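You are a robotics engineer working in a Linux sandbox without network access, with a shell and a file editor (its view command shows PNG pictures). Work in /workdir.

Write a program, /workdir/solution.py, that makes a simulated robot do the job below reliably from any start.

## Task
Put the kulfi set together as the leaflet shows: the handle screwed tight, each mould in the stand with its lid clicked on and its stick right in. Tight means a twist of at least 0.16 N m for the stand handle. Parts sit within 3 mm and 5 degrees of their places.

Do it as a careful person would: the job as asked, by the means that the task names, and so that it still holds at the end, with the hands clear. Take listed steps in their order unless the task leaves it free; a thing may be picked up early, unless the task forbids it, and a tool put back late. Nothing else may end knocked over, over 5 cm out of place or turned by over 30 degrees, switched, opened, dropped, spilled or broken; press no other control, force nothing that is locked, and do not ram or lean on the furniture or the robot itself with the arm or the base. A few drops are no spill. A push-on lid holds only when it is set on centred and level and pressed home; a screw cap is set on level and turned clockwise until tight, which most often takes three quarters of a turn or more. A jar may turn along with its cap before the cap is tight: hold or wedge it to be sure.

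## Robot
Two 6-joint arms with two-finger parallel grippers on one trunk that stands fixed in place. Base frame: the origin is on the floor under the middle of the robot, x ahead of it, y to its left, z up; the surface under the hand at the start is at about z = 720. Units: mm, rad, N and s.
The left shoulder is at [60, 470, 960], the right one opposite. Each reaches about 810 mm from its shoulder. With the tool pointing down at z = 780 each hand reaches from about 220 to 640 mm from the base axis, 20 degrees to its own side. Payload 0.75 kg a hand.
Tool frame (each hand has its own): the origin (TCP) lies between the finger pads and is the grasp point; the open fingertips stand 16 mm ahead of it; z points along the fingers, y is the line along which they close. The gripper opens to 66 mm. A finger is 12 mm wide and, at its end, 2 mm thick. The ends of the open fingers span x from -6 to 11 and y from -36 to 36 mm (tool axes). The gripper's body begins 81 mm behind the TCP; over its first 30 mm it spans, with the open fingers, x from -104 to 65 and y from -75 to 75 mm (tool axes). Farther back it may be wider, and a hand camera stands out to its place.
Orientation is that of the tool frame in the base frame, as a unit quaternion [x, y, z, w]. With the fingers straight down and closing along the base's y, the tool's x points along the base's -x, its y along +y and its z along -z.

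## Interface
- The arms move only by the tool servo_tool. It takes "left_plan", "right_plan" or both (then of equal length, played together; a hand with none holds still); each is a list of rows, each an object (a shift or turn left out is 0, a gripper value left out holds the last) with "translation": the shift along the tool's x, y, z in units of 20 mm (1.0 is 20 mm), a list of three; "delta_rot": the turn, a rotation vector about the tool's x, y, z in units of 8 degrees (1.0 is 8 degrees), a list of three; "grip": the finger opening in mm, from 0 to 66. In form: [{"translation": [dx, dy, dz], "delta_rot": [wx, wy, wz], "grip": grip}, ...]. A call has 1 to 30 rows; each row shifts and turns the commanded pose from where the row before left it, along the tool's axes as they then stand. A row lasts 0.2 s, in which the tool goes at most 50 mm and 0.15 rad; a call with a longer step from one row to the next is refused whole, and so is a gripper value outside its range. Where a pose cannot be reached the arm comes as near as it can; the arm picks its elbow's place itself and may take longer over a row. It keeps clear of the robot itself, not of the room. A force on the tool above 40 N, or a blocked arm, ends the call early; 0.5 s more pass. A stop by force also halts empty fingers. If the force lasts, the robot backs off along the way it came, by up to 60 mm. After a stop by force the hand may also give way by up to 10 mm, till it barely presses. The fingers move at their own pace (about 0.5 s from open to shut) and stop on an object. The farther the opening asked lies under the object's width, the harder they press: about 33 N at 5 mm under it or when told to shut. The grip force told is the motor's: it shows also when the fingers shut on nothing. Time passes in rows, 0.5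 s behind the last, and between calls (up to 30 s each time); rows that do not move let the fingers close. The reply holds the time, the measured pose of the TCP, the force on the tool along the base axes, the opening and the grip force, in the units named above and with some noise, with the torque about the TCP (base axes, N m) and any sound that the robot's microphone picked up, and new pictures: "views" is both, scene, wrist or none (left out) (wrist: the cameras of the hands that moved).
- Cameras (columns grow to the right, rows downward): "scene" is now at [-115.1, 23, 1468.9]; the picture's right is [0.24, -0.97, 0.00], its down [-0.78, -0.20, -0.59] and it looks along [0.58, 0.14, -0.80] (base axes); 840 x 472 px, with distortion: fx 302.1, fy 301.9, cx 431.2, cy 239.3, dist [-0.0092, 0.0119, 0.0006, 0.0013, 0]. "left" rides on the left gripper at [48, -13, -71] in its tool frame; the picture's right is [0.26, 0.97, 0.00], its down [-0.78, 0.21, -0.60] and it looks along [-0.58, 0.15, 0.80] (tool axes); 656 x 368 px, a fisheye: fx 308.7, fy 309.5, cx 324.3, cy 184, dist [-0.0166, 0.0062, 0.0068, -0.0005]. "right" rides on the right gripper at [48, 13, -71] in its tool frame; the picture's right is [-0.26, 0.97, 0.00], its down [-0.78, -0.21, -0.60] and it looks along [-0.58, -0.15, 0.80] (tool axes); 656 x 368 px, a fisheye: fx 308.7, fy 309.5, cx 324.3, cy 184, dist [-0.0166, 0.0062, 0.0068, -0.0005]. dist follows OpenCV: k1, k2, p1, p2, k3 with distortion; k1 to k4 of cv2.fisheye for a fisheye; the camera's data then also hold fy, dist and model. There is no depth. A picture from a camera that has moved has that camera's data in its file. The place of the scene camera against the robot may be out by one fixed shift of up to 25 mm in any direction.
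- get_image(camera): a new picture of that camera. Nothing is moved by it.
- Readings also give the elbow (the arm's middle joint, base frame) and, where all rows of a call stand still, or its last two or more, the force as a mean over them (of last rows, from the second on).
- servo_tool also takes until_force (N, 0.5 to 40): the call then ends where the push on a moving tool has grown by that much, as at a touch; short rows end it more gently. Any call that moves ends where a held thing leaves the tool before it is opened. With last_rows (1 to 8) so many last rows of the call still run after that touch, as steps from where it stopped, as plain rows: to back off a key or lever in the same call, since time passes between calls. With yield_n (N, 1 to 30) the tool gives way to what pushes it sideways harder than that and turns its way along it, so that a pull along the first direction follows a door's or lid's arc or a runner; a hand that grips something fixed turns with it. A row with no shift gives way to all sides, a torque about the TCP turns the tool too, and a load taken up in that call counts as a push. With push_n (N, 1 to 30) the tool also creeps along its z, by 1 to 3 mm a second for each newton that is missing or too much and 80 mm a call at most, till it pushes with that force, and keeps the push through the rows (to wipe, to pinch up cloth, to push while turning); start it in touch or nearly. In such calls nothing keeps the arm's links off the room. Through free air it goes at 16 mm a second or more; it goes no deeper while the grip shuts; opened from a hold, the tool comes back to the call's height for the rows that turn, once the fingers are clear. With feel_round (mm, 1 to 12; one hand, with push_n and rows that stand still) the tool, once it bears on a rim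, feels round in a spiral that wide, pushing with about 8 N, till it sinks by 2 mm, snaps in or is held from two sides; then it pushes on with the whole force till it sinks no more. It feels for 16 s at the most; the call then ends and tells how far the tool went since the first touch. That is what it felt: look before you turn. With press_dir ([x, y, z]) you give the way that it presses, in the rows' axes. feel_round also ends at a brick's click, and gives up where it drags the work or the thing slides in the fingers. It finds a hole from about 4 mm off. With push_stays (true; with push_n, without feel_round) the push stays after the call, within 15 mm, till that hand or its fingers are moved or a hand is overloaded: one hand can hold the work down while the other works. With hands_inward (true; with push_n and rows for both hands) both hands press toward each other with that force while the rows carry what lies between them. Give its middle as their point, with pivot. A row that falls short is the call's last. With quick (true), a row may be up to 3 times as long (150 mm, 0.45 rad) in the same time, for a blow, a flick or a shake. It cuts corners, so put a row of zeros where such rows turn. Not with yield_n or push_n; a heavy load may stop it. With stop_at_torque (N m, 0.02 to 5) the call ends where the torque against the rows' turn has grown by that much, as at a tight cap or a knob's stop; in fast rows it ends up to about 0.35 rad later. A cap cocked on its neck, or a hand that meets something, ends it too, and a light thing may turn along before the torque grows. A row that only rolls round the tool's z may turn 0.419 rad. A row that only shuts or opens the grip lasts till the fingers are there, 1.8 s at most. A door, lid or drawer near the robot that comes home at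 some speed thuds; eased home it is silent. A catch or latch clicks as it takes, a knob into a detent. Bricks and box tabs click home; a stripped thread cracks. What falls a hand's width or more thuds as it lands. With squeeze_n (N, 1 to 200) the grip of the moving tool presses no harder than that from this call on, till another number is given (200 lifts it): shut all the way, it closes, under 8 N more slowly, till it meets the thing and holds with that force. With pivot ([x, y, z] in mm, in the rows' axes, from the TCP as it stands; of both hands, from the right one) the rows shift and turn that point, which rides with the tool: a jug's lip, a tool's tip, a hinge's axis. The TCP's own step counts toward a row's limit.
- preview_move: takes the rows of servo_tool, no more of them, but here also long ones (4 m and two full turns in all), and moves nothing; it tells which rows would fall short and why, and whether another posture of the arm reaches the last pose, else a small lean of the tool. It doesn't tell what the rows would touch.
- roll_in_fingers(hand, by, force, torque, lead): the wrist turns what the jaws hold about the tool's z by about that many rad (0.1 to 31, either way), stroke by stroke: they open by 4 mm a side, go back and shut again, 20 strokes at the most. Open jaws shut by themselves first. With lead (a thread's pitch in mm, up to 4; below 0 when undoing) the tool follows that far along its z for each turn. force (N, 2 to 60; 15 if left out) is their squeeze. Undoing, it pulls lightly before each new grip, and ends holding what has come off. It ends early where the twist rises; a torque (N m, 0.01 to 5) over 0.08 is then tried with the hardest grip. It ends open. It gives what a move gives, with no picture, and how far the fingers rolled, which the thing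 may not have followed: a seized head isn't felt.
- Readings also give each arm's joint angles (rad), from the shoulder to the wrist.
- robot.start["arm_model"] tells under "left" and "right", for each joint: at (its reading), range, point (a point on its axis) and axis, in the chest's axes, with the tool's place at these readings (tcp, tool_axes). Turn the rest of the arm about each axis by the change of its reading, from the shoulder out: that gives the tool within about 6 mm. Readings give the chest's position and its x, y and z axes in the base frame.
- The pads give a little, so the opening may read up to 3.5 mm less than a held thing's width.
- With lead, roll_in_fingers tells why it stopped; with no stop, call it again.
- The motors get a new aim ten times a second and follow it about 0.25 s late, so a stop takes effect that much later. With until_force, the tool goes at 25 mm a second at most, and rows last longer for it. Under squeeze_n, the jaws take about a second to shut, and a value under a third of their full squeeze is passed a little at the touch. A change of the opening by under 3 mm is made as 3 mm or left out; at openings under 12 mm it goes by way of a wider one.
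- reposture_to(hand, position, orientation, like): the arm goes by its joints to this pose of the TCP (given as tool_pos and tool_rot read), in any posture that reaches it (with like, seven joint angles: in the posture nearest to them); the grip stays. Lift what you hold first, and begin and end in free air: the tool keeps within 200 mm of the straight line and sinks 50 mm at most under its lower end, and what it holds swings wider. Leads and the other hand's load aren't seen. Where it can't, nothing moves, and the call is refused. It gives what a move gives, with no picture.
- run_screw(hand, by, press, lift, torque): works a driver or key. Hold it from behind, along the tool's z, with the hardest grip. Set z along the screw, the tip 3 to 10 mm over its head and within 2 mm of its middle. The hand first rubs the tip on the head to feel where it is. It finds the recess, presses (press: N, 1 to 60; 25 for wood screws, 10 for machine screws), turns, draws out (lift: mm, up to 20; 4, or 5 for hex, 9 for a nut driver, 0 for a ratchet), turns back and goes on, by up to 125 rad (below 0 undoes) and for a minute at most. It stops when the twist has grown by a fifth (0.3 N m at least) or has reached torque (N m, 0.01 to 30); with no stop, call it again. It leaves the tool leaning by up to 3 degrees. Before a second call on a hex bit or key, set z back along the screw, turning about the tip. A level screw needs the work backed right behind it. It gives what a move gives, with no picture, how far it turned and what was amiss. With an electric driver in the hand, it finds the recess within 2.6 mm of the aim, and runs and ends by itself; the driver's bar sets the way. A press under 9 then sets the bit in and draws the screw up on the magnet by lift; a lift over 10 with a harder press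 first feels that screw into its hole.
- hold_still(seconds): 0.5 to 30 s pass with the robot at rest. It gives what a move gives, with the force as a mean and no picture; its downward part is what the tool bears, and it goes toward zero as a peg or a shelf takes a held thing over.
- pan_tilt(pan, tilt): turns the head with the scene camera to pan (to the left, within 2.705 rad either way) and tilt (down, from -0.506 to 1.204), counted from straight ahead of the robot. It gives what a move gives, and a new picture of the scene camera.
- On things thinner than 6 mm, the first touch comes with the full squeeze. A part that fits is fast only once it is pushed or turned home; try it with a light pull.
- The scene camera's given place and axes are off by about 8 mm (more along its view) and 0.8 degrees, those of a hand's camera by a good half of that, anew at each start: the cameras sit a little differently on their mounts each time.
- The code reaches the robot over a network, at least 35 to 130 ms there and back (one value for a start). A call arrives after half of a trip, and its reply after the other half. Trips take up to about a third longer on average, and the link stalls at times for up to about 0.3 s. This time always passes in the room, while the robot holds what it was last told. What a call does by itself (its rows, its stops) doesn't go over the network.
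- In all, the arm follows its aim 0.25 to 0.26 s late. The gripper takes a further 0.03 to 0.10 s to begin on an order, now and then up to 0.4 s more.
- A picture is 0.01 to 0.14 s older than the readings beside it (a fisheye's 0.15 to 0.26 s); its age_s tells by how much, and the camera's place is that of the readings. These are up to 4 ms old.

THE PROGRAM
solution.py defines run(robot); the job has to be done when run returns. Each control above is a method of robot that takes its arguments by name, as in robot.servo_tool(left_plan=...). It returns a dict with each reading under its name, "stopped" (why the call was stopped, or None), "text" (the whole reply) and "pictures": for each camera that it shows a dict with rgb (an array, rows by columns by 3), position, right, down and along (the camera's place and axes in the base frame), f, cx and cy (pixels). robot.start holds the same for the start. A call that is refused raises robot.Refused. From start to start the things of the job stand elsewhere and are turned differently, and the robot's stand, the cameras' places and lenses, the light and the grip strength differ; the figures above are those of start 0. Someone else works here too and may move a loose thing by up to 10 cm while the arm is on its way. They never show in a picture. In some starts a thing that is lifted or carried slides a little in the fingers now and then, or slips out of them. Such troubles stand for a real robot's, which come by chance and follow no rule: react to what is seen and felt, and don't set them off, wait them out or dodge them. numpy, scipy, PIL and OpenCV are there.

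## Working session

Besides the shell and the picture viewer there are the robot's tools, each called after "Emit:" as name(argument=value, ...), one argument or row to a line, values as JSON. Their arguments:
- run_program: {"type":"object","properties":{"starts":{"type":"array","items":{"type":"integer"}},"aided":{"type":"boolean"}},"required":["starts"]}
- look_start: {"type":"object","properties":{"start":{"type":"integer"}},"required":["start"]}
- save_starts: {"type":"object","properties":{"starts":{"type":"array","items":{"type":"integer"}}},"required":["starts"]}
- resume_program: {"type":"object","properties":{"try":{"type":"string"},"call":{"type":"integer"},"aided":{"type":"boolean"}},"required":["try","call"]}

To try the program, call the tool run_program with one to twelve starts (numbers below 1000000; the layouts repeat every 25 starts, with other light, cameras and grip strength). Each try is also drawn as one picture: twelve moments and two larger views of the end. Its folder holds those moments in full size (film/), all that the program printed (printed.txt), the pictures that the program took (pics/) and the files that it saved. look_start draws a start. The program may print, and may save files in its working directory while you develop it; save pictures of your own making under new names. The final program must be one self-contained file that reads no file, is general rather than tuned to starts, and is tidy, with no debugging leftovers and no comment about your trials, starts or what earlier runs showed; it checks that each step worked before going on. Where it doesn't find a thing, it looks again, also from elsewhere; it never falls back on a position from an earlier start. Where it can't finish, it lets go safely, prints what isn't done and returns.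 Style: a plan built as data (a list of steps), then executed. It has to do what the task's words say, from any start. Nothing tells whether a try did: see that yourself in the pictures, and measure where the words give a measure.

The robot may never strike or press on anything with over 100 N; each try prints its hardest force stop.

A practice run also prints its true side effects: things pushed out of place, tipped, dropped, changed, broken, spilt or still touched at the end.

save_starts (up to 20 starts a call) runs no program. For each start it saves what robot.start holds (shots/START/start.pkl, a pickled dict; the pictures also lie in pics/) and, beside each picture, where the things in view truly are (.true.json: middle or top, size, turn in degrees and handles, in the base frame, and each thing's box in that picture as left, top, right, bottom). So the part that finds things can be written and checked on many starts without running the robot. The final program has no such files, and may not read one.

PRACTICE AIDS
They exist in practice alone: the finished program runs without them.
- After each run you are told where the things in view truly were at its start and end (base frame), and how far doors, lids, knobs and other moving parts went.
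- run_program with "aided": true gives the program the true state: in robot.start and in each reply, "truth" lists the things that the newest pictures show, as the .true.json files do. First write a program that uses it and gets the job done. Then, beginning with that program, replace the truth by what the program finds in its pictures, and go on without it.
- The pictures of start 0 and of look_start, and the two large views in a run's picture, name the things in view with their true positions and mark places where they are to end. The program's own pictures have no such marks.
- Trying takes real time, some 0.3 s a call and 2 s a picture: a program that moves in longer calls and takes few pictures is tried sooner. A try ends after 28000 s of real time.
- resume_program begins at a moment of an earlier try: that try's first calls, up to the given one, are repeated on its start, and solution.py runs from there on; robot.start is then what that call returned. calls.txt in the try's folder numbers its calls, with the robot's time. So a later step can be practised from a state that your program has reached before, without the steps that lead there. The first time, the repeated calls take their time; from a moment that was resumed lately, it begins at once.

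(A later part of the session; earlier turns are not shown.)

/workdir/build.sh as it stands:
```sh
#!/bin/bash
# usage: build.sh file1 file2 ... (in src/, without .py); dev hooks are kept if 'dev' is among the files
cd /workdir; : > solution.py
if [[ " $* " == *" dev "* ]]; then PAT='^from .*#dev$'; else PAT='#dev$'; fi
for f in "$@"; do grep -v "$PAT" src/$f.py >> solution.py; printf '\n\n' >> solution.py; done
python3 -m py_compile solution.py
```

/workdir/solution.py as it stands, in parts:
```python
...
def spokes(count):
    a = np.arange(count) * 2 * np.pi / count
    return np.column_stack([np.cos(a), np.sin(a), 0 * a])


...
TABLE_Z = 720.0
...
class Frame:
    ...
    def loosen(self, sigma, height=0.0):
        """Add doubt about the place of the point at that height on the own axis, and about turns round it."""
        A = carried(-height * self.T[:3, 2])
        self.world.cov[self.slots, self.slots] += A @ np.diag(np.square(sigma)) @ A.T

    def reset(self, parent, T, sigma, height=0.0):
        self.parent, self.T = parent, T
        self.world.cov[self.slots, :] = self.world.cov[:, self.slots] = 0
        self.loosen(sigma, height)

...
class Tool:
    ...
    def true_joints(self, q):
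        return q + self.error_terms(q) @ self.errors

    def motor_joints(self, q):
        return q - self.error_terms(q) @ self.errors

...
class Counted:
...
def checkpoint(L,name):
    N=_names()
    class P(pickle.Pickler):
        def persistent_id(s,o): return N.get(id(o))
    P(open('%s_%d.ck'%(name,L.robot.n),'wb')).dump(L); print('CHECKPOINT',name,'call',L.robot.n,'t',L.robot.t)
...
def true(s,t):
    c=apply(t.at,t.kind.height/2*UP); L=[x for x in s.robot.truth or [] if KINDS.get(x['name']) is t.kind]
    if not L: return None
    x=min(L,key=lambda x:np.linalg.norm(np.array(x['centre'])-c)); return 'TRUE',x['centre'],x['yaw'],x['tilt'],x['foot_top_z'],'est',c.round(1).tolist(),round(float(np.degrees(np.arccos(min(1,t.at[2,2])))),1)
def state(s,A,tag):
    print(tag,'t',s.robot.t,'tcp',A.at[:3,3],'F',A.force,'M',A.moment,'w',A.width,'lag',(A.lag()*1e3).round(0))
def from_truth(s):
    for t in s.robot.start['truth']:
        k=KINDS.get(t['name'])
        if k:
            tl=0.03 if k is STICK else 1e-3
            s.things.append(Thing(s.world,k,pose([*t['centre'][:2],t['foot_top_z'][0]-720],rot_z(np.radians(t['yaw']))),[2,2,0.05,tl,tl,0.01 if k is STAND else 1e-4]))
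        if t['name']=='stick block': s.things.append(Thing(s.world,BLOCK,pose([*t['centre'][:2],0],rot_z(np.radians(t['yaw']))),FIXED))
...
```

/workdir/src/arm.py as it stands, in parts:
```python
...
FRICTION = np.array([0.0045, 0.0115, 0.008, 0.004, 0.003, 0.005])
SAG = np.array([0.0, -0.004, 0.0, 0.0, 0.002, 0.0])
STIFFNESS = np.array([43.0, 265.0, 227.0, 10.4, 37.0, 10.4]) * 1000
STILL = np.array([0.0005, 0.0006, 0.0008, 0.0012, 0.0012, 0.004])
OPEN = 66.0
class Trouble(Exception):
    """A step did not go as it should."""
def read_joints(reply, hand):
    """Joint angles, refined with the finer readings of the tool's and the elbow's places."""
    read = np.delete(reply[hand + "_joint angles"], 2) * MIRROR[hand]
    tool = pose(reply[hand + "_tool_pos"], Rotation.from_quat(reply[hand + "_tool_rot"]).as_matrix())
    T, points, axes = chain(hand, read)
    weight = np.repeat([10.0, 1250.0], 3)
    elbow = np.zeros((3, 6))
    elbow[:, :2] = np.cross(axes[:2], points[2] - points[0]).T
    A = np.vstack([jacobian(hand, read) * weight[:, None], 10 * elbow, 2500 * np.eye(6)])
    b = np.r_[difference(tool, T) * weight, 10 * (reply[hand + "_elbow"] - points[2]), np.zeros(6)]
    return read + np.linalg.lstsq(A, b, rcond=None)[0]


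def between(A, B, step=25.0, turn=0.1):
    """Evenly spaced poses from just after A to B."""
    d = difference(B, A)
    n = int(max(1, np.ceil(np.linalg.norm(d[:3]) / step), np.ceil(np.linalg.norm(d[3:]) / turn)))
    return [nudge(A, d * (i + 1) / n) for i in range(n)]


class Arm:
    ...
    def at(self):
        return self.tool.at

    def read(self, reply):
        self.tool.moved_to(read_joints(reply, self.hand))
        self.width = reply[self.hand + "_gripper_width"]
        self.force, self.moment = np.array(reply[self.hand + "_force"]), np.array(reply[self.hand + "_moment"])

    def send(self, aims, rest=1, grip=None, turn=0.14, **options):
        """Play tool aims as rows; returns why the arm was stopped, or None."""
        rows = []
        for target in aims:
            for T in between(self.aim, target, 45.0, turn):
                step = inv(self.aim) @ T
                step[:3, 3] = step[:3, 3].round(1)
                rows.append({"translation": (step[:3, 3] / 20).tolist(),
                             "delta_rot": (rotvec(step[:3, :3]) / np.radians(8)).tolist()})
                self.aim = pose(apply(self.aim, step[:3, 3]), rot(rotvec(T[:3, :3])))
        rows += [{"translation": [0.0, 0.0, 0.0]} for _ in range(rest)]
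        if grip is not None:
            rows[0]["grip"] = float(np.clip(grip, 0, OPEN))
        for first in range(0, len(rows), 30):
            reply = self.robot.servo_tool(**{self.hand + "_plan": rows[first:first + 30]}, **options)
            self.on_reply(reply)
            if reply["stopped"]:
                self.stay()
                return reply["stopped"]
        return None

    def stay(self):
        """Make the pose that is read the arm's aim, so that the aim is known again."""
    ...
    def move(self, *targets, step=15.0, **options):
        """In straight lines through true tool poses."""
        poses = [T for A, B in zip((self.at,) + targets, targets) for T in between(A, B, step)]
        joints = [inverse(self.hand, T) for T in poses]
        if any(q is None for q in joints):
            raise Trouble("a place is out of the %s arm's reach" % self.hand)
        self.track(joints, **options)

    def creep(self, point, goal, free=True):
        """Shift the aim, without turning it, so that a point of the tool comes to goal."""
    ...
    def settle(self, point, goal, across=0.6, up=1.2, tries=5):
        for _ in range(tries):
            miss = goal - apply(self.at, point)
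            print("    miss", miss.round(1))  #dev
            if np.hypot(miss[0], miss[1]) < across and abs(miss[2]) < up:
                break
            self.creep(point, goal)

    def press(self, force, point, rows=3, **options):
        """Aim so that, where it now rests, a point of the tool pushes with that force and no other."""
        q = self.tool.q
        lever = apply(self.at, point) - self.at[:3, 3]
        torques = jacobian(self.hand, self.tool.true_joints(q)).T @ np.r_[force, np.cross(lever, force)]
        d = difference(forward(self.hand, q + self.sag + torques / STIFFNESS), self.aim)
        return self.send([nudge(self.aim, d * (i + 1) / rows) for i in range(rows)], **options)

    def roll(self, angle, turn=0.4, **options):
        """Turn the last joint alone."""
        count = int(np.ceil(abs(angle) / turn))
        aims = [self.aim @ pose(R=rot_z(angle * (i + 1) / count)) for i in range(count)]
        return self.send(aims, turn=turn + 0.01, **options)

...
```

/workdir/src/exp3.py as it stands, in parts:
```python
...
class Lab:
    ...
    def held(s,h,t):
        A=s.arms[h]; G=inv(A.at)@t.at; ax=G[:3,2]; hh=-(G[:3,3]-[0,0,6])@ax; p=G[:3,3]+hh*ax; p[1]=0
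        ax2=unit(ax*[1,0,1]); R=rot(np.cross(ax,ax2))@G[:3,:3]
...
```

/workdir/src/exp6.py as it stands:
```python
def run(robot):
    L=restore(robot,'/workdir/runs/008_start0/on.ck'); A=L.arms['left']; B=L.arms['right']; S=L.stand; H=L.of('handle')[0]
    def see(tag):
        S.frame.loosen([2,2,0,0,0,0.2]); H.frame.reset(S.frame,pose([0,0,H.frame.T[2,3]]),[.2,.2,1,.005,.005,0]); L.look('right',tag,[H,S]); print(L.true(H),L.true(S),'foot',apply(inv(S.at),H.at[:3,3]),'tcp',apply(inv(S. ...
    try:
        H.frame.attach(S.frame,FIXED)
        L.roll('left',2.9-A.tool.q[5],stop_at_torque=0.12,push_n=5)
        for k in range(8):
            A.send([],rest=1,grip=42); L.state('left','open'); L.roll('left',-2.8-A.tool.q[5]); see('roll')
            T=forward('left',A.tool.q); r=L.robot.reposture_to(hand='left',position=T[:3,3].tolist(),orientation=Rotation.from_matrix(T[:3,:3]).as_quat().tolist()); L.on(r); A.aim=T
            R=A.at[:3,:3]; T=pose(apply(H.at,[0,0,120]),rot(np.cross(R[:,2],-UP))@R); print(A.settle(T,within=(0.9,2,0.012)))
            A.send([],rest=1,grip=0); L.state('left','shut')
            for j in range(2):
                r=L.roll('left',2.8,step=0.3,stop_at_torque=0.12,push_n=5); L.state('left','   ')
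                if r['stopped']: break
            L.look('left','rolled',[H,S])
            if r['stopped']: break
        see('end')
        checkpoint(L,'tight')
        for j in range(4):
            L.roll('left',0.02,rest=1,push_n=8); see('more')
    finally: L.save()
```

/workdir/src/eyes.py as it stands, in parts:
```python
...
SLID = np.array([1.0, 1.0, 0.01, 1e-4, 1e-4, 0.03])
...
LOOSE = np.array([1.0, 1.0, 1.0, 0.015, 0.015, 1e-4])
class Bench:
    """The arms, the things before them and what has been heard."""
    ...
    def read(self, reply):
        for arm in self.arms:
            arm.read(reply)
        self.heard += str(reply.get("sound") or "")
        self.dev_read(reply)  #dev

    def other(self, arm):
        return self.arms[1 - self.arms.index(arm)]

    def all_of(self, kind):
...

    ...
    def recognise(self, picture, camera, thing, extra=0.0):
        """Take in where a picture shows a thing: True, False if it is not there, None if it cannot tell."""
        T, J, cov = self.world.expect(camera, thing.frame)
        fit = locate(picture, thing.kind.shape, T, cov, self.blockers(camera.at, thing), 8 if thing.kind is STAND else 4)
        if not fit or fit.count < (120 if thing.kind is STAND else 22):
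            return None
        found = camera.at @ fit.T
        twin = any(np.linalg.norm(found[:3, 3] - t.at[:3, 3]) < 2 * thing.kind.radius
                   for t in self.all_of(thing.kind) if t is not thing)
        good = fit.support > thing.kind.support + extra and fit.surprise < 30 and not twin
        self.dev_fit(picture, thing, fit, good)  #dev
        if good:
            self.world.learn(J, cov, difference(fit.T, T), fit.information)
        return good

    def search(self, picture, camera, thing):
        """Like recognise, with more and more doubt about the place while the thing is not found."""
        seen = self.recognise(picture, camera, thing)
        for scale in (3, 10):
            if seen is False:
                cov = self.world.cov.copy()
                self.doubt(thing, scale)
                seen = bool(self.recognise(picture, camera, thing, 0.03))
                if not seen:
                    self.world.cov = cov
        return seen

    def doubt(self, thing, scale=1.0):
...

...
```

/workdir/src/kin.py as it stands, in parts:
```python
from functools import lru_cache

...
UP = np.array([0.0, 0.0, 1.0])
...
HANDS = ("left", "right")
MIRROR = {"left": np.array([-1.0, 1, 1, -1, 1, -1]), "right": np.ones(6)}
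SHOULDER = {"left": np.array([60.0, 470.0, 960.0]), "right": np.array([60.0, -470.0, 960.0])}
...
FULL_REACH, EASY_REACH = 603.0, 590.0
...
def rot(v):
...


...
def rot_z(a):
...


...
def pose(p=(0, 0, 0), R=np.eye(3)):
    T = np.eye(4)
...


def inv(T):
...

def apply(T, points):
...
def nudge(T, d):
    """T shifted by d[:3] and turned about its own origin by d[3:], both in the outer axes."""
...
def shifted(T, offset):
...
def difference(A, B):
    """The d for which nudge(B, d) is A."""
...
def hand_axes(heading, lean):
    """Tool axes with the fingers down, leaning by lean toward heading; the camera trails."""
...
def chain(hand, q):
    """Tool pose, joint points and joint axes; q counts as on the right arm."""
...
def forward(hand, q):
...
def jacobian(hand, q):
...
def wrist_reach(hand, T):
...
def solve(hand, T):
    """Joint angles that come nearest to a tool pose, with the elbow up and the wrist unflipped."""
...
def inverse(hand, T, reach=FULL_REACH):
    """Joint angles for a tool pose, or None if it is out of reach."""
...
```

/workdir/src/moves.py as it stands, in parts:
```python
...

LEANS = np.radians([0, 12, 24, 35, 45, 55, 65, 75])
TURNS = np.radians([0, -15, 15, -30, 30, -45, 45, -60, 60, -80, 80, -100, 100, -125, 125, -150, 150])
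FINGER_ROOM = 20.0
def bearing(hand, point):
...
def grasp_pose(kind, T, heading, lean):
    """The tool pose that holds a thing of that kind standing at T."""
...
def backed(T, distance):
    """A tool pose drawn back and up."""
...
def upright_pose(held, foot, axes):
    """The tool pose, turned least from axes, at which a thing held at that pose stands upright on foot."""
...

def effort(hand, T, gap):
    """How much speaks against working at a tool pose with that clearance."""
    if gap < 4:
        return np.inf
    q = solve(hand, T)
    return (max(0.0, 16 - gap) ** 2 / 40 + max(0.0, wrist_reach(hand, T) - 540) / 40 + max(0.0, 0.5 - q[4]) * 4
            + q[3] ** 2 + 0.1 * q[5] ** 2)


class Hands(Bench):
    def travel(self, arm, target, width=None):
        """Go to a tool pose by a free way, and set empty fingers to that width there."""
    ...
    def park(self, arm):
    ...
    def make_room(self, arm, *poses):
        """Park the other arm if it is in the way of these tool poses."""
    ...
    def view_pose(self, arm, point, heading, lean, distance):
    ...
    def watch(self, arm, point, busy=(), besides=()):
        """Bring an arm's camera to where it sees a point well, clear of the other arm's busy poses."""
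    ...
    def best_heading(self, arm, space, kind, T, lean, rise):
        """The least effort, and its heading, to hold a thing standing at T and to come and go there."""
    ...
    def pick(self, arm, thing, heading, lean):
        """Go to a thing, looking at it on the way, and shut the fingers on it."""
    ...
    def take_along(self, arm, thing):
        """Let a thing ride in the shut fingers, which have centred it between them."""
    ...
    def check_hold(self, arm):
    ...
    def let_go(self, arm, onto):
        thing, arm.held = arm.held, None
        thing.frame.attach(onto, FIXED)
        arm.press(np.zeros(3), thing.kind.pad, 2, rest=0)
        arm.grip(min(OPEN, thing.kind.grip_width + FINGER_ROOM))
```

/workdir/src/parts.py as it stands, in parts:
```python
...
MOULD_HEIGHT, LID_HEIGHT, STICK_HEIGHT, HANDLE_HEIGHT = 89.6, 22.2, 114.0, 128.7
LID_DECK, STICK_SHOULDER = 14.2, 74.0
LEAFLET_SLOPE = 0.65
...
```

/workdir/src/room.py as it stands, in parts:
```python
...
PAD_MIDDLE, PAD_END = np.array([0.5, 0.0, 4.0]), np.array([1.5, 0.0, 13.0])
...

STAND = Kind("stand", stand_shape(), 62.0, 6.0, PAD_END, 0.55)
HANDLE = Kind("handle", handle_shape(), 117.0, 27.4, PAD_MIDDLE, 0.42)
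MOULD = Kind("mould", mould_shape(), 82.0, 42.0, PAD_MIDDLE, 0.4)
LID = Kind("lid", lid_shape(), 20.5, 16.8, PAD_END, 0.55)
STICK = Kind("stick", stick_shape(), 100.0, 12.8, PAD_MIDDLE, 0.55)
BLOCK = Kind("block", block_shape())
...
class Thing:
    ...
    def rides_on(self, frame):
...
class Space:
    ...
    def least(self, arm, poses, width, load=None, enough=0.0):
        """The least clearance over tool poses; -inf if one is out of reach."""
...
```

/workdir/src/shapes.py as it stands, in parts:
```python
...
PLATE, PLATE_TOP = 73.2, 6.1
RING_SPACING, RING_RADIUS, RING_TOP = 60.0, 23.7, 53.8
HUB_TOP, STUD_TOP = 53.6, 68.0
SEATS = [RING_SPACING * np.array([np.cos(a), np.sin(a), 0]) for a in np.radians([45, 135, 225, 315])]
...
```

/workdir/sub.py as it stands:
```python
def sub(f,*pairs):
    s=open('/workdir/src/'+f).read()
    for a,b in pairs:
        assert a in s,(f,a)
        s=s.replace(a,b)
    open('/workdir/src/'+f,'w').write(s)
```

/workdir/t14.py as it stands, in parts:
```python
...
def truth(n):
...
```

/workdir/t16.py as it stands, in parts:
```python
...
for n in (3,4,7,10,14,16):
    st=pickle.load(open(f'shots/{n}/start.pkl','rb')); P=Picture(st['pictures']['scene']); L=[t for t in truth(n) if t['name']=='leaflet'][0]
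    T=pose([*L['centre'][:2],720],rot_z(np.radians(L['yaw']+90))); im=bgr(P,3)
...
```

```bash
cd /workdir
python3 - <<'E'
from sub import sub
sub('arm.py',('[43.0, 265.0, 227.0, 10.4, 37.0, 10.4]','[75.0, 195.0, 205.0, 35.0, 75.0, 10.0]'),
('''    def press(self, force, point, rows=3, **options):
        """Aim so that, where it now rests, a point of the tool pushes with that force and no other."""
        q = self.tool.q
        lever = apply(self.at, point) - self.at[:3, 3]
        torques = jacobian(self.hand, self.tool.true_joints(q)).T @ np.r_[force, np.cross(lever, force)]
        d = difference(forward(self.hand, q + self.sag + torques / STIFFNESS), self.aim)
        return self.send([nudge(self.aim, d * (i + 1) / rows) for i in range(rows)], **options)
''','''    def press(self, T, point, force):
        """Aim so that a point of the tool, held up at the tool pose T, pushes straight down with that force."""
        q, push = solve(self.hand, T), -force * UP
        torques = jacobian(self.hand, q).T @ np.r_[push, np.cross(T[:3, :3] @ point, push)]
        aim = forward(self.hand, self.tool.motor_joints(q) + self.sag + torques / STIFFNESS)
        return self.send(between(self.aim, aim, 4.0))
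'''))
sub('eyes.py',('good = fit.support > thing.kind.support + extra and fit.surprise < 30 and not twin','good = bool(fit.support > thing.kind.support + extra and fit.surprise < 30 and not twin)'),
('reply.get("sound")','reply.get("heard")'),('seen = bool(self.recognise(picture, camera, thing, 0.03))','seen = bool(self.recognise(picture, camera, thing, 0.04))'))
sub('room.py',('PAD_END, 0.55)\nSTICK','PAD_END, 0.42)\nSTICK'),('12.8, PAD_MIDDLE, 0.55','12.8, PAD_MIDDLE, 0.48'))
sub('moves.py',('LEANS = np.radians([0, 12,','LEANS = np.radians([-12, 0, 12,'),
('        arm.press(np.zeros(3), thing.kind.pad, 2, rest=0)\n',''),
('''        arm.grip(min(OPEN, thing.kind.grip_width + FINGER_ROOM))
''','''        arm.grip(min(OPEN, thing.kind.grip_width + FINGER_ROOM))
        arm.move(backed(arm.at, 60), step=10.0, rest=2)
'''),
('+ q[3] ** 2 +','+ 2 * (q[3] * np.sin(q[4])) ** 2 + 0.2 * q[3] ** 2 +'))
E
cat > src/job.py <<'E'
from moves import *  #dev
# ---------------------------------------------------------------- the job

Joint = namedtuple("Joint", "base entry depth")
Way = namedtuple("Way", "cost arm thing lean heading")

ON_STAND = (MOULD, LID, STICK)
EASY = 3.5
SCREW_REACH = 555.0
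TIGHT = 0.25


def lean_cost(lean):
    return 1.5 * (lean - 0.15) ** 2 + 2 * max(0.0, -lean)


class Job(Hands):
    def __init__(self, robot):
        super().__init__(robot)
        self.stacks = [[] for _ in SEATS]

    @property
    def stand(self):
        return self.all_of(STAND)[0]

    @property
    def handle(self):
        return self.all_of(HANDLE)[0]

    def loose(self, kind):
        return [thing for thing in self.all_of(kind) if not thing.rides_on(self.stand.frame)]

    def open_joints(self, kind):
        """The joints that a thing of that kind can go into next, by the number of their seat."""
        if kind is HANDLE:
            return {None: Joint(self.stand, STUD_TOP * UP, 9.5)}
        joints = {}
        for number, (seat, stack) in enumerate(zip(SEATS, self.stacks)):
            if len(stack) == ON_STAND.index(kind):
                joints[number] = (Joint(self.stand, seat + RING_TOP * UP, RING_TOP - SEAT_TOP) if kind is MOULD else
                                  Joint(stack[-1], MOULD_HEIGHT * UP, LID_OVERLAP) if kind is LID else
                                  Joint(stack[-1], LID_HEIGHT * UP, STICK_SHOULDER))
        return joints

    def best_put(self, arm, kind, lean, without=()):
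        """The least effort to fit a thing held with that lean, with its heading and seat."""
        best = (np.inf, 0.0, None)
        for number, joint in self.open_joints(kind).items():
            space = self.space(without=[*without] + [joint.base] * (joint.base is not self.stand))
            home = pose(apply(joint.base.at, joint.entry) - joint.depth * UP)
            cost, heading = self.best_heading(arm, space, kind, home, lean, joint.depth + 22)
            if cost < best[0]:
                best = (cost, heading, number)
        return best

    def ways_to_pick(self, things):
        return [Way(cost + lean_cost(lean), arm, thing, lean, heading)
                for thing in things for space in [self.space(without=[thing])] for arm in self.arms for lean in LEANS
                for cost, heading in [self.best_heading(arm, space, thing.kind, thing.at, lean, self.rise(thing))]
                if np.isfinite(cost)]

    def rise(self, thing):
        return 52.0 if thing.kind is STICK else 25.0

    def choose(self, kind):
        """The easiest way to pick up a thing of that kind so that it can be fitted; the stand is moved if need be."""
        for moves_left in (2, 1, 0):
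            picks = self.ways_to_pick(self.loose(kind))
            if not picks:
                raise Trouble("no hand can get at a %s" % kind.name)
            puts = {key: self.best_put(key[0], kind, key[1])[0] for key in {(way.arm, way.lean) for way in picks}}
            best = min(picks, key=lambda way: way.cost + puts[way.arm, way.lean])
            print("CHOOSE", kind.name, best.arm.hand, "lean %.0f pick %.1f put %.1f" % (np.degrees(best.lean), best.cost, puts[best.arm, best.lean]))  #dev
            if puts[best.arm, best.lean] < (EASY if moves_left == 2 else np.inf):
                return best
            if moves_left:
                self.bring_stand(self.seat_cost(min(picks, key=lambda way: way.cost).arm, kind))
        raise Trouble("no hand can bring a %s to its place" % kind.name)

    # ------------------------------------------------------------ moving the stand

    def seat_cost(self, arm, kind):
        """How awkward the open seats are for an arm, as a function of the stand's pose."""
        seats = np.array([SEATS[n] if n is not None else 0 * UP for n in self.open_joints(kind)])

        def cost(T):
            outward, to_shoulder = (seats @ T[:3, :3].T)[:, :2], (SHOULDER[arm.hand] - apply(T, seats))[:, :2]
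            distance = np.linalg.norm(to_shoulder, axis=1)
            facing = (outward * to_shoulder).sum(1) / (RING_SPACING * distance)
            each = np.maximum(np.abs(distance - 440) - 70, 0) / 40 + 4 * np.maximum(-0.3 - facing, 0)
            return each.min() + np.minimum(each, 4).mean()
        return cost

    def screw_cost(self, T):
        setter = min(self.ways_to_pick([self.handle]), key=lambda way: way.cost).arm if T is None else None
        return setter

    def stand_places(self, cost):
        """Poses for the stand, the best first, each with how high to carry it there and what is in the way."""
        here, choices = self.stand.at, []
        others = [t for t in self.things if not t.rides_on(self.stand.frame) and t.at[2, 3] < TABLE_Z + 60]
        clouds = [apply(t.at, t.kind.cloud)[::3] for t in others]
        points, owner = np.vstack(clouds), np.repeat(np.arange(len(others)), [len(c) for c in clouds])
        shifts = [0 * UP] + [r * spoke for r in (25, 50, 80, 110, 145, 180, 220, 260, 310) for spoke in spokes(24)]
        candidates = [np.r_[shift, 0, 0, turn] for shift in shifts for turn in np.radians(np.arange(-180, 181, 15))
                      if self.on_table(here[:3, 3] + shift, 95.0)]
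        ranked = sorted(((cost(nudge(here, d)) + np.linalg.norm(d[:3]) / 250 + 0.15 * abs(d[5]), i)
                         for i, d in enumerate(candidates)))
        for base, i in ranked:
            if len(choices) > 40 and base > sorted(c[0] for c in choices)[40]:
                break
            poses = between(here, nudge(here, candidates[i]), 30.0, 0.3)
            gaps = np.array([np.abs(apply(inv(T), points)[:, :2]).max(1) - PLATE for T in poses])
            swept = {others[k] for k in owner[gaps.min(0) < 7]}
            blocking = {others[k] for k in owner[gaps[-1] < 14]} | {t for t in swept if t.kind is not LID}
            if all(t.kind in (MOULD, LID, HANDLE) for t in blocking):
                lift = 38.0 if swept - blocking else 10.0
                choices.append((base + 2.5 * len(blocking) + lift / 30, candidates[i], lift, blocking))
        return [choice[1:] for choice in sorted(choices, key=lambda choice: choice[0])]

    def bring_stand(self, cost):
        """Carry the stand, by its stud or its handle, to where the cost is least."""
        stand = self.stand
        grip = self.handle if self.handle.rides_on(stand.frame) else stand
        for change, lift, blocking in self.stand_places(cost):
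            if self.way_to_carry(grip, change, lift, blocking):
                break
        else:
            raise Trouble("there is no better place for the stand")
        path = [nudge(stand.at, change * share) for share in np.linspace(0, 1, 9)]
        print("STAND", stand.at[:2, 3], change[[0, 1, 5]], lift, [t.kind.name for t in blocking])  #dev
        for thing in blocking:
            self.set_aside(thing, path)
        way = self.way_to_carry(grip, change, lift, ())
        if not way:
            raise Trouble("no hand can get at the stand")
        self.carry_stand(way, change, lift)

    def way_to_carry(self, grip, change, lift, without):
        space, ways = self.space(without=[grip, *without]), []
        rest = self.space(without=[t for t in self.things if t.rides_on(self.stand.frame)] + [*without])
        for arm in self.arms:
            for lean in LEANS[1:-1] if not arm.held else ():
                for heading in bearing(arm.hand, grip.at[:3, 3]) + TURNS:
                    first = grasp_pose(grip.kind, grip.at, heading, lean)
                    last = grasp_pose(grip.kind, shifted(grip.at, change[:3]), heading + change[5], lean)
                    if max(wrist_reach(arm.hand, first), wrist_reach(arm.hand, last)) < EASY_REACH:
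                        cost = effort(arm.hand, first, 20) + effort(arm.hand, last, 20) + lean_cost(lean)
                        ways.append(Way(cost, arm, grip, lean, heading))
        for way in sorted(ways, key=lambda way: way.cost)[:25]:
            poses = [grasp_pose(grip.kind, shifted(grip.at, share * change[:3]), way.heading + share * change[5], way.lean)
                     for share in np.linspace(0, 1, 9)]
            width = grip.kind.grip_width + FINGER_ROOM
            moving = [shifted(T, lift * UP) for T in poses] + [poses[-1], backed(poses[-1], 60)]
            if (space.least(way.arm, [poses[0], backed(poses[0], 30), backed(poses[0], 70)], width) > 4
                    and rest.least(way.arm, moving, width) > 8
                    and np.abs(np.diff([solve(way.arm.hand, T) for T in poses], axis=0)).max() < 1):
                return way
        return None

    def carry_stand(self, way, change, lift):
        arm, grip, stand = way.arm, way.thing, self.stand
        poses = [grasp_pose(grip.kind, shifted(grip.at, share * change[:3]), way.heading + share * change[5], way.lean)
                 for share in np.linspace(0, 1, 9)]
        self.make_room(arm, *poses)
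        self.pick(arm, grip, way.heading, way.lean)
        start, hold = stand.at, inv(stand.at) @ arm.at
        arm.move(shifted(arm.at, lift * UP), step=6.0)
        self.state(arm, "lifted")  #dev
        arm.move(*[shifted(nudge(start, change * share), lift * UP) @ hold for share in np.linspace(0, 1, 5)], step=12.0)
        self.state(arm, "carried")  #dev
        arm.move(shifted(nudge(start, change), -1.0 * UP) @ hold, step=5.0, free=False)
        self.state(arm, "down")  #dev
        end = inv(self.world.table.at) @ arm.at @ inv(hold)
        yaw = np.arctan2(end[1, 0], end[0, 0])
        stand.frame.reset(self.world.table, pose(end[:3, 3] * (1, 1, 0), rot_z(yaw)), 3 * SLID)
        arm.grip(grip.kind.grip_width + FINGER_ROOM)
        arm.move(backed(arm.at, 60), step=10.0, rest=2)
        self.confirm(arm, stand)

    def confirm(self, arm, thing):
        """See a thing with one hand camera or else with the other."""
        if not self.look(arm, thing)[0]:
            watcher = self.other(arm)
            self.watch(watcher, apply(thing.at, thing.kind.grip_height * UP), besides=[thing])
            if not self.look(watcher, thing)[0]:
                raise Trouble("the %s is not where it was left" % thing.kind.name)
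        print("  ", self.true(thing))  #dev

    def set_aside(self, thing, path):
        """Move a thing to a free spot of the table, away from the stand's path."""
        ways = self.ways_to_pick([thing])
        if not ways:
            raise Trouble("no hand can get at the %s that is in the way" % thing.kind.name)
        way = min(ways, key=lambda way: way.cost)
        self.take(way)
        self.put_down(way.arm, path)

    def put_down(self, arm, path=()):
        thing, kind = arm.held, arm.held.kind
        lean = held_lean(thing)
        space = self.space(without=[thing])
        taken = np.vstack([space.balls[:-1, :2]] + [apply(T, STAND.cloud[::8])[:, :2] for T in path])
        spots = [SHOULDER[arm.hand] * (1, 1, 0) + TABLE_Z * UP + r * spoke for r in range(330, 560, 30) for spoke in spokes(72)]
        ranked = sorted((max(0.0, 80 - room) / 20 + np.linalg.norm(spot - thing.at[:3, 3]) / 200, i)
                        for i, spot in enumerate(spots) if self.on_table(spot, 60.0)
                        for room in [np.linalg.norm(taken - spot[:2], axis=1).min()] if room > kind.radius + 20)
        for _, i in ranked[:30]:
            cost, heading = self.best_heading(arm, space, kind, pose(spots[i]), lean, 25.0)
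            if cost < EASY:
                break
        else:
            raise Trouble("there is no room on the table for the %s" % kind.name)
        foot = spots[i] + (self.world.table.at[2, 3] - TABLE_Z) * UP
        self.make_room(arm, grasp_pose(kind, pose(foot), heading, lean))
        self.travel(arm, upright_pose(thing.frame.T, foot + 20 * UP, hand_axes(heading, lean)))
        self.check_hold(arm)
        arm.move(upright_pose(thing.frame.T, foot + 7 * UP, hand_axes(heading, lean)), step=5.0)
        arm.creep(thing.frame.T[:3, 3], foot - 0.5 * UP, free=False)
        self.let_go(arm, self.world.table)
        thing.frame.reset(self.world.table, pose(thing.frame.T[:3, 3] * (1, 1, 0)), 2 * SLID)
        self.confirm(arm, thing)

    # ------------------------------------------------------------ fitting the parts

    def take(self, way):
        self.pick(way.arm, way.thing, way.heading, way.lean)
        self.take_along(way.arm, way.thing)
        way.arm.move(shifted(way.arm.at, self.rise(way.thing) * UP), step=10.0, rest=2)
        self.check_hold(way.arm)

    def fit(self, kind):
        """Bring one more thing of that kind into its joint."""
        if not any(arm.held for arm in self.arms):
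            self.take(self.choose(kind))
        arm = next(arm for arm in self.arms if arm.held)
        thing, watcher, lean = arm.held, self.other(arm), held_lean(arm.held)
        cost, heading, number = self.best_put(arm, kind, lean, [thing])
        if not np.isfinite(cost):
            raise Trouble("the %s cannot be fitted the way it is held" % kind.name)
        joint = self.open_joints(kind)[number]

        def foot(height):
            return apply(joint.base.at, joint.entry) + height * UP

        def held_at(height):
            return upright_pose(thing.frame.T, foot(height), hand_axes(heading, lean))

        self.make_room(arm, held_at(22), held_at(-joint.depth))
        self.travel(arm, held_at(22))
        self.check_hold(arm)
        self.watch(watcher, foot(3), [backed(held_at(-joint.depth), 60), held_at(-joint.depth), held_at(8)], [thing])
        self.see(watcher, thing, joint.base)
        arm.move(held_at(11), step=5.0)
        arm.creep(thing.frame.T[:3, 3], foot(5))
        self.see(watcher, thing, joint.base)
        arm.settle(thing.frame.T[:3, 3], foot(2.5), 0.8, 1.5, 4)
        self.lower(arm, foot, joint.depth - 3 * (kind is STICK))
        if kind is LID:
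            self.click(arm, foot(0), hand_axes(heading, lean))
        self.let_go(arm, joint.base.frame)
        thing.frame.reset(joint.base.frame, pose(joint.entry - joint.depth * UP), 0.6 * LOOSE)
        for part in [self.stand] + (self.stacks[number] if number is not None else []):
            self.doubt(part, 0.4)
        self.confirm(watcher, thing)
        off = thing.frame.T[:3, 3] - joint.entry + joint.depth * UP
        print("FITTED", kind.name, number, off, thing.frame.T[:2, 2], "t", self.robot.t)  #dev
        if np.linalg.norm(off) > 2.8 or thing.frame.T[2, 2] < np.cos(0.08):
            raise Trouble("the %s does not sit in its place" % kind.name)
        if number is not None:
            self.stacks[number].append(thing)

    def see(self, arm, *things):
        for thing, seen in zip(things, self.look(arm, self.stand, *things)[1:]):
            if seen is False and (thing.kind is not MOULD or thing.frame.parent is self.stand.frame):
                raise Trouble("the %s is not where it should be" % thing.kind.name)

    def lower(self, arm, foot, depth):
        """Let the held thing down into its joint, giving up where it is held up."""
        thing = arm.held
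        for height in [h for h in (-1.5, -6, -12, -22, -36, -52) if h > 2 - depth] + [-depth]:
            arm.creep(thing.frame.T[:3, 3], foot(height), free=False)
            print("    lower", height, thing.at[:3, 3] - foot(0), arm.force)  #dev
            if thing.at[2, 3] - foot(height)[2] > 4.5:
                arm.move(shifted(arm.at, (20 - height) * UP), step=8.0)
                raise Trouble("the %s does not go in" % thing.kind.name)

    def click(self, arm, middle, axes):
        """Press the held lid down, harder and harder, until it snaps."""
        lid, self.heard, trim = arm.held, "", 0 * UP
        for force in (5, 9, 13, 17, 21, 25, 29, 33):
            off = (middle - lid.at[:3, 3]) * (1, 1, 0)
            trim = np.clip(trim + 0.5 * off, -3, 3)
            stopped = arm.press(upright_pose(lid.frame.T, lid.at[:3, 3] + off + trim, axes), LID.pad, force)
            print("    press", force, lid.at[:3, 3] - middle, lid.at[:2, 2] * 57.3, arm.force)  #dev
            if stopped or "snap" in self.heard:
                break
        arm.press(upright_pose(lid.frame.T, np.r_[middle[:2], lid.at[2, 3]], axes), LID.pad, 0)
        if "snap" not in self.heard:
            print("NO SNAP")  #dev

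    # ------------------------------------------------------------ the handle

    def screwing_arm(self, point):
        return min(self.arms, key=lambda arm: np.linalg.norm((point - SHOULDER[arm.hand])[:2]))

    def place_stand(self):
        """See to it that the stand is where the handle can be set on and turned from above."""
        ways = self.ways_to_pick([self.handle])
        if not ways:
            raise Trouble("no hand can get at the handle")
        setter = min(ways, key=lambda way: way.cost).arm

        def reach(arm, T):
            return np.linalg.norm((T[:3, 3] - SHOULDER[arm.hand])[:2])

        def shortfall(T):
            return max(0.0, reach(self.screwing_arm(T[:3, 3]), T) - SCREW_REACH, reach(setter, T) - 690)

        if shortfall(self.stand.at) > 10:
            later = self.seat_cost(setter, MOULD)
            self.bring_stand(lambda T: 5 * shortfall(T) + later(T))

    def screw(self):
        stand, handle = self.stand, self.handle
        arm = self.screwing_arm(stand.at[:3, 3])
        watcher = self.other(arm)

        def on_knob(roll):
            return grasp_pose(HANDLE, pose(apply(handle.at, 117 * UP) - 117 * UP),
                              bearing(arm.hand, stand.at[:3, 3]) - roll, 0.0)

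        sweep = [on_knob(roll) for roll in np.linspace(-2.8, 2.8, 7)]
        self.make_room(arm, *sweep)
        self.travel(arm, backed(on_knob(-2.75), 45), HANDLE.grip_width + FINGER_ROOM)
        self.watch(watcher, apply(stand.at, 80 * UP), sweep, [handle, stand])
        arm.move(on_knob(-2.75), step=10.0)
        for _ in range(10):
            self.see(watcher, handle)
            print("  foot", handle.frame.T[:3, 3], self.true(handle), self.true(stand))  #dev
            arm.move(on_knob(-2.75))
            arm.settle(HANDLE.pad, apply(handle.at, 117 * UP), 0.9, 2.5, 3)
            arm.grip(0)
            arm.press(on_knob(-2.75), HANDLE.pad, 8)
            self.state(arm, "pressed")  #dev
            stopped = arm.roll(5.5, 0.3, stop_at_torque=0.12)
            self.state(arm, "rolled %s" % stopped)  #dev
            if stopped:
                break
            arm.press(arm.at, HANDLE.pad, 0)
            arm.grip(HANDLE.grip_width + FINGER_ROOM)
            arm.roll(-5.5)
            stand.frame.loosen(SLID * (2, 2, 1, 1, 1, 5))
            handle.frame.reset(stand.frame, pose(handle.frame.T[2, 3] * UP), (0.2, 0.2, 1.0, 0.005, 0.005, 1e-4))
        checkpoint(self, "tight")  #dev
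        arm.press(arm.at, HANDLE.pad, 12)
        for _ in range(12):
            arm.roll(0.025, rest=2)
            self.state(arm, "more %.3f" % arm.tool.q[5])  #dev
            stand.frame.loosen(SLID); self.look(watcher, stand, handle); print(self.true(handle), self.true(stand))  #dev
        arm.press(arm.at, HANDLE.pad, 0)
        arm.grip(HANDLE.grip_width + FINGER_ROOM)
        arm.move(backed(arm.at, 45), step=10.0, rest=2)
E
python3 - <<'E'
import sys; sys.path.insert(0,'/workdir')
from sub import sub
sub('job.py',('''    def screw_cost(self, T):
        setter = min(self.ways_to_pick([self.handle]), key=lambda way: way.cost).arm if T is None else None
        return setter

''',''))
sub('kin.py',('from functools import lru_cache','from collections import namedtuple\nfrom functools import lru_cache'))
sub('shapes.py',('HUB_TOP, STUD_TOP = 53.6, 68.0','SEAT_TOP, HUB_TOP, STUD_TOP = 8.0, 53.6, 68.0'))
sub('parts.py',('LID_DECK, STICK_SHOULDER = 14.2, 74.0','LID_DECK, LID_OVERLAP, STICK_SHOULDER = 14.2, 10.7, 74.0'))
sub('moves.py',('def effort(','''def held_lean(thing):
    """The lean at which the tool holds a thing upright."""
    return np.arctan2(-thing.frame.T[0, 2], -thing.frame.T[2, 2])


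def effort('''))
E
cat > src/exp9.py <<'E'
def run(robot):
    J=Job(Counted(robot)); J.from_truth(); Job.on_table=lambda s,p,r:p[0]-r>240 and abs(p[1])+r<480 and p[0]<650
    for A in J.arms: A.stay()
    for A in J.arms: J.park(A)
    J.robot.get_image(camera='scene')
    for A in J.arms[::-1]:
        C=J.stand.at[:3,3]+40*UP; b=bearing(A.hand,C)
        for t,ln,d in((0,0.3,330),(0.6,0.3,300),(-0.6,0.3,300),(0,0.5,260)):
            T=J.view_pose(A,C,b+t,ln,d)
            if inverse(A.hand,T,EASY_REACH) is not None: J.make_room(A,T); J.travel(A,T); J.look(A,J.stand)
    J.place_stand(); J.fit(HANDLE); checkpoint(J,'set'); J.screw(); checkpoint(J,'screwed')
    for k in ON_STAND:
        for i in range(4): J.fit(k); checkpoint(J,k.name)
E
./build.sh kin cam fit shapes parts world arm room eyes moves job dev exp9
cat > dry.py <<'E'
"""offline dry run of the planning with a perfect arm and no pictures"""
import sys,time,pickle,traceback,io,contextlib
import numpy as np
import solution as S
from solution import *
from t14 import truth
class Fake:
    class Refused(Exception): pass
    def __init__(s,n):
        s.start=pickle.load(open(f'shots/{n}/start.pkl','rb')); s.start['truth']=truth(n); s.t=0
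        s.aim={h:forward(h,read_joints(s.start,h)) for h in HANDS}; s.w=dict.fromkeys(HANDS,66.); s.q={h:solve(h,s.aim[h]) for h in HANDS}; s.rolls=0
    def reply(s,**k):
        r=dict(stopped=None,time=round(s.t,1)); r.update(k)
        for h in HANDS:
            T,P,_=chain(h,s.q[h]); r.update({h+'_tool_pos':T[:3,3],h+'_tool_rot':Rotation.from_matrix(T[:3,:3]).as_quat(),h+'_joint angles':np.insert(s.q[h]*MIRROR[h],2,0),h+'_elbow':P[2],h+'_gripper_width':s.w[h],h+'_force':[0,0,0],h+'_moment':[0,0,0.5*(s.rolls>=2)]})
        return r
    def reposture_to(s,hand,**k): s.aim[hand]=forward(hand,s.q[hand]); s.t+=1; return s.reply()
    def get_image(s,**k): return {}
    def servo_tool(s,**k):
        for h in HANDS:
            for r in k.get(h+'_plan',[]):
                w=np.radians(8)*np.array(r.get('delta_rot',[0,0,0.])); assert np.linalg.norm(w)<0.15 or (np.abs(w[:2]).max()<1e-6 and not any(r['translation'])),r
                s.aim[h]=s.aim[h]@pose(20*np.array(r['translation']),rot(w)); a=solve(h,s.aim[h])-SAG; s.q[h]=np.clip(s.q[h],a-FRICTION,a+FRICTION); s.t+=0.2
                if 'grip' in r:
                    s.w[h]=r['grip']
                    if r['grip']==0:
                        p=forward(h,s.q[h])[:3,3]; t=min(s.J.things,key=lambda t:np.linalg.norm(apply(t.at,t.kind.grip_height*UP)-p)); s.w[h]=t.kind.grip_width-1
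        s.t+=0.6
        if 'stop_at_torque' in k:
            s.rolls+=1
            if s.rolls==2: s.J.handle.frame.T[2,3]=HUB_TOP; return s.reply(stopped='torque')
        return s.reply(heard='snap')
def look(s,arm,*w): s.robot.r.pics=getattr(s.robot.r,'pics',0)+1; return [True]*len(w)
Bench.look=look; Bench.dev_read=lambda s,r:None; S.checkpoint=lambda *a:None
init=Job.__init__
def init2(s,r): init(s,r); r.r.J=s
Job.__init__=init2
for n in map(int,sys.argv[1:]):
    R=Fake(n); t=time.time(); o=io.StringIO()
    with contextlib.redirect_stdout(o):
        try: run(R)
        except Exception as e: print('FAIL',repr(e)); print(''.join('FAIL '+l+'\n' for l in traceback.format_exc().split('\n')[-12:] if 'File' in l))
    print('==',n,'cpu %.0f robot %.0f pics %d'%(time.time()-t,R.t,getattr(R,'pics',0)))
    print(' | '.join(l.replace('CHOOSE ','').replace('lean ','').replace('pick ','').replace('put ','').replace('left','L').replace('right','R') for l in o.getvalue().split('\n') if l.startswith(('CHOOSE','STAND','FAIL','TROUBLE'))))
E
OMP_NUM_THREADS=1 python3 dry.py 0 1 19
```

```text
== 0 cpu 17 robot 594 pics 124
handle L 12 0.0 0.0 | mould L 24 0.8 0.3 | mould L 24 1.0 0.4 | mould L 24 1.0 0.8 | mould L 24 1.0 1.7 | lid L 12 0.0 0.0 | lid L 12 0.1 0.1 | lid L 0 0.1 0.5 | lid L 35 1.3 1.2 | stick L 35 1.3 0.8 | stick L 45 1.5 1.5 | stick L 45 1.5 1.7 | stick L 45 1.8 1.8
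== 1 cpu 17 robot 638 pics 134
handle L 12 0.0 0.0 | mould L 24 0.6 0.3 | mould L 24 0.7 0.4 | mould L 24 1.0 0.7 | mould L -12 0.6 inf | STAND [402.  41.] [0.   0.   2.36] 10.0 [] | mould L 24 1.0 0.2 | lid R 12 0.0 0.0 | lid R 12 0.1 0.1 | lid L 0 3.0 0.0 | lid R 45 1.6 2.1 | stick R 12 0.0 0.0 | stick R 24 0.1 0.1 | stick R 45 2.2 2.9 | stick R 45 2.3 5.1 | STAND [401.95  41.03] [-25.   -43.3    2.09] 10.0 [] | stick R 12 0.0 0.0
== 19 cpu 9 robot 256 pics 60
STAND [589.  35.] [-251.14   67.29    0.52] 10.0 ['mould'] | handle L 12 0.0 0.0 | mould L 24 0.1 0.6 | mould L 24 0.6 0.8 | mould L 24 0.7 0.8 | FAIL Trouble('the R arm finds no free way') | FAIL   File "/workdir/solution.py", line 1546, in fit | FAIL   File "/workdir/solution.py", line 1246, in watch | FAIL   File "/workdir/solution.py", line 1200, in travel | FAIL   File "/workdir/solution.py", line 1046, in route
```

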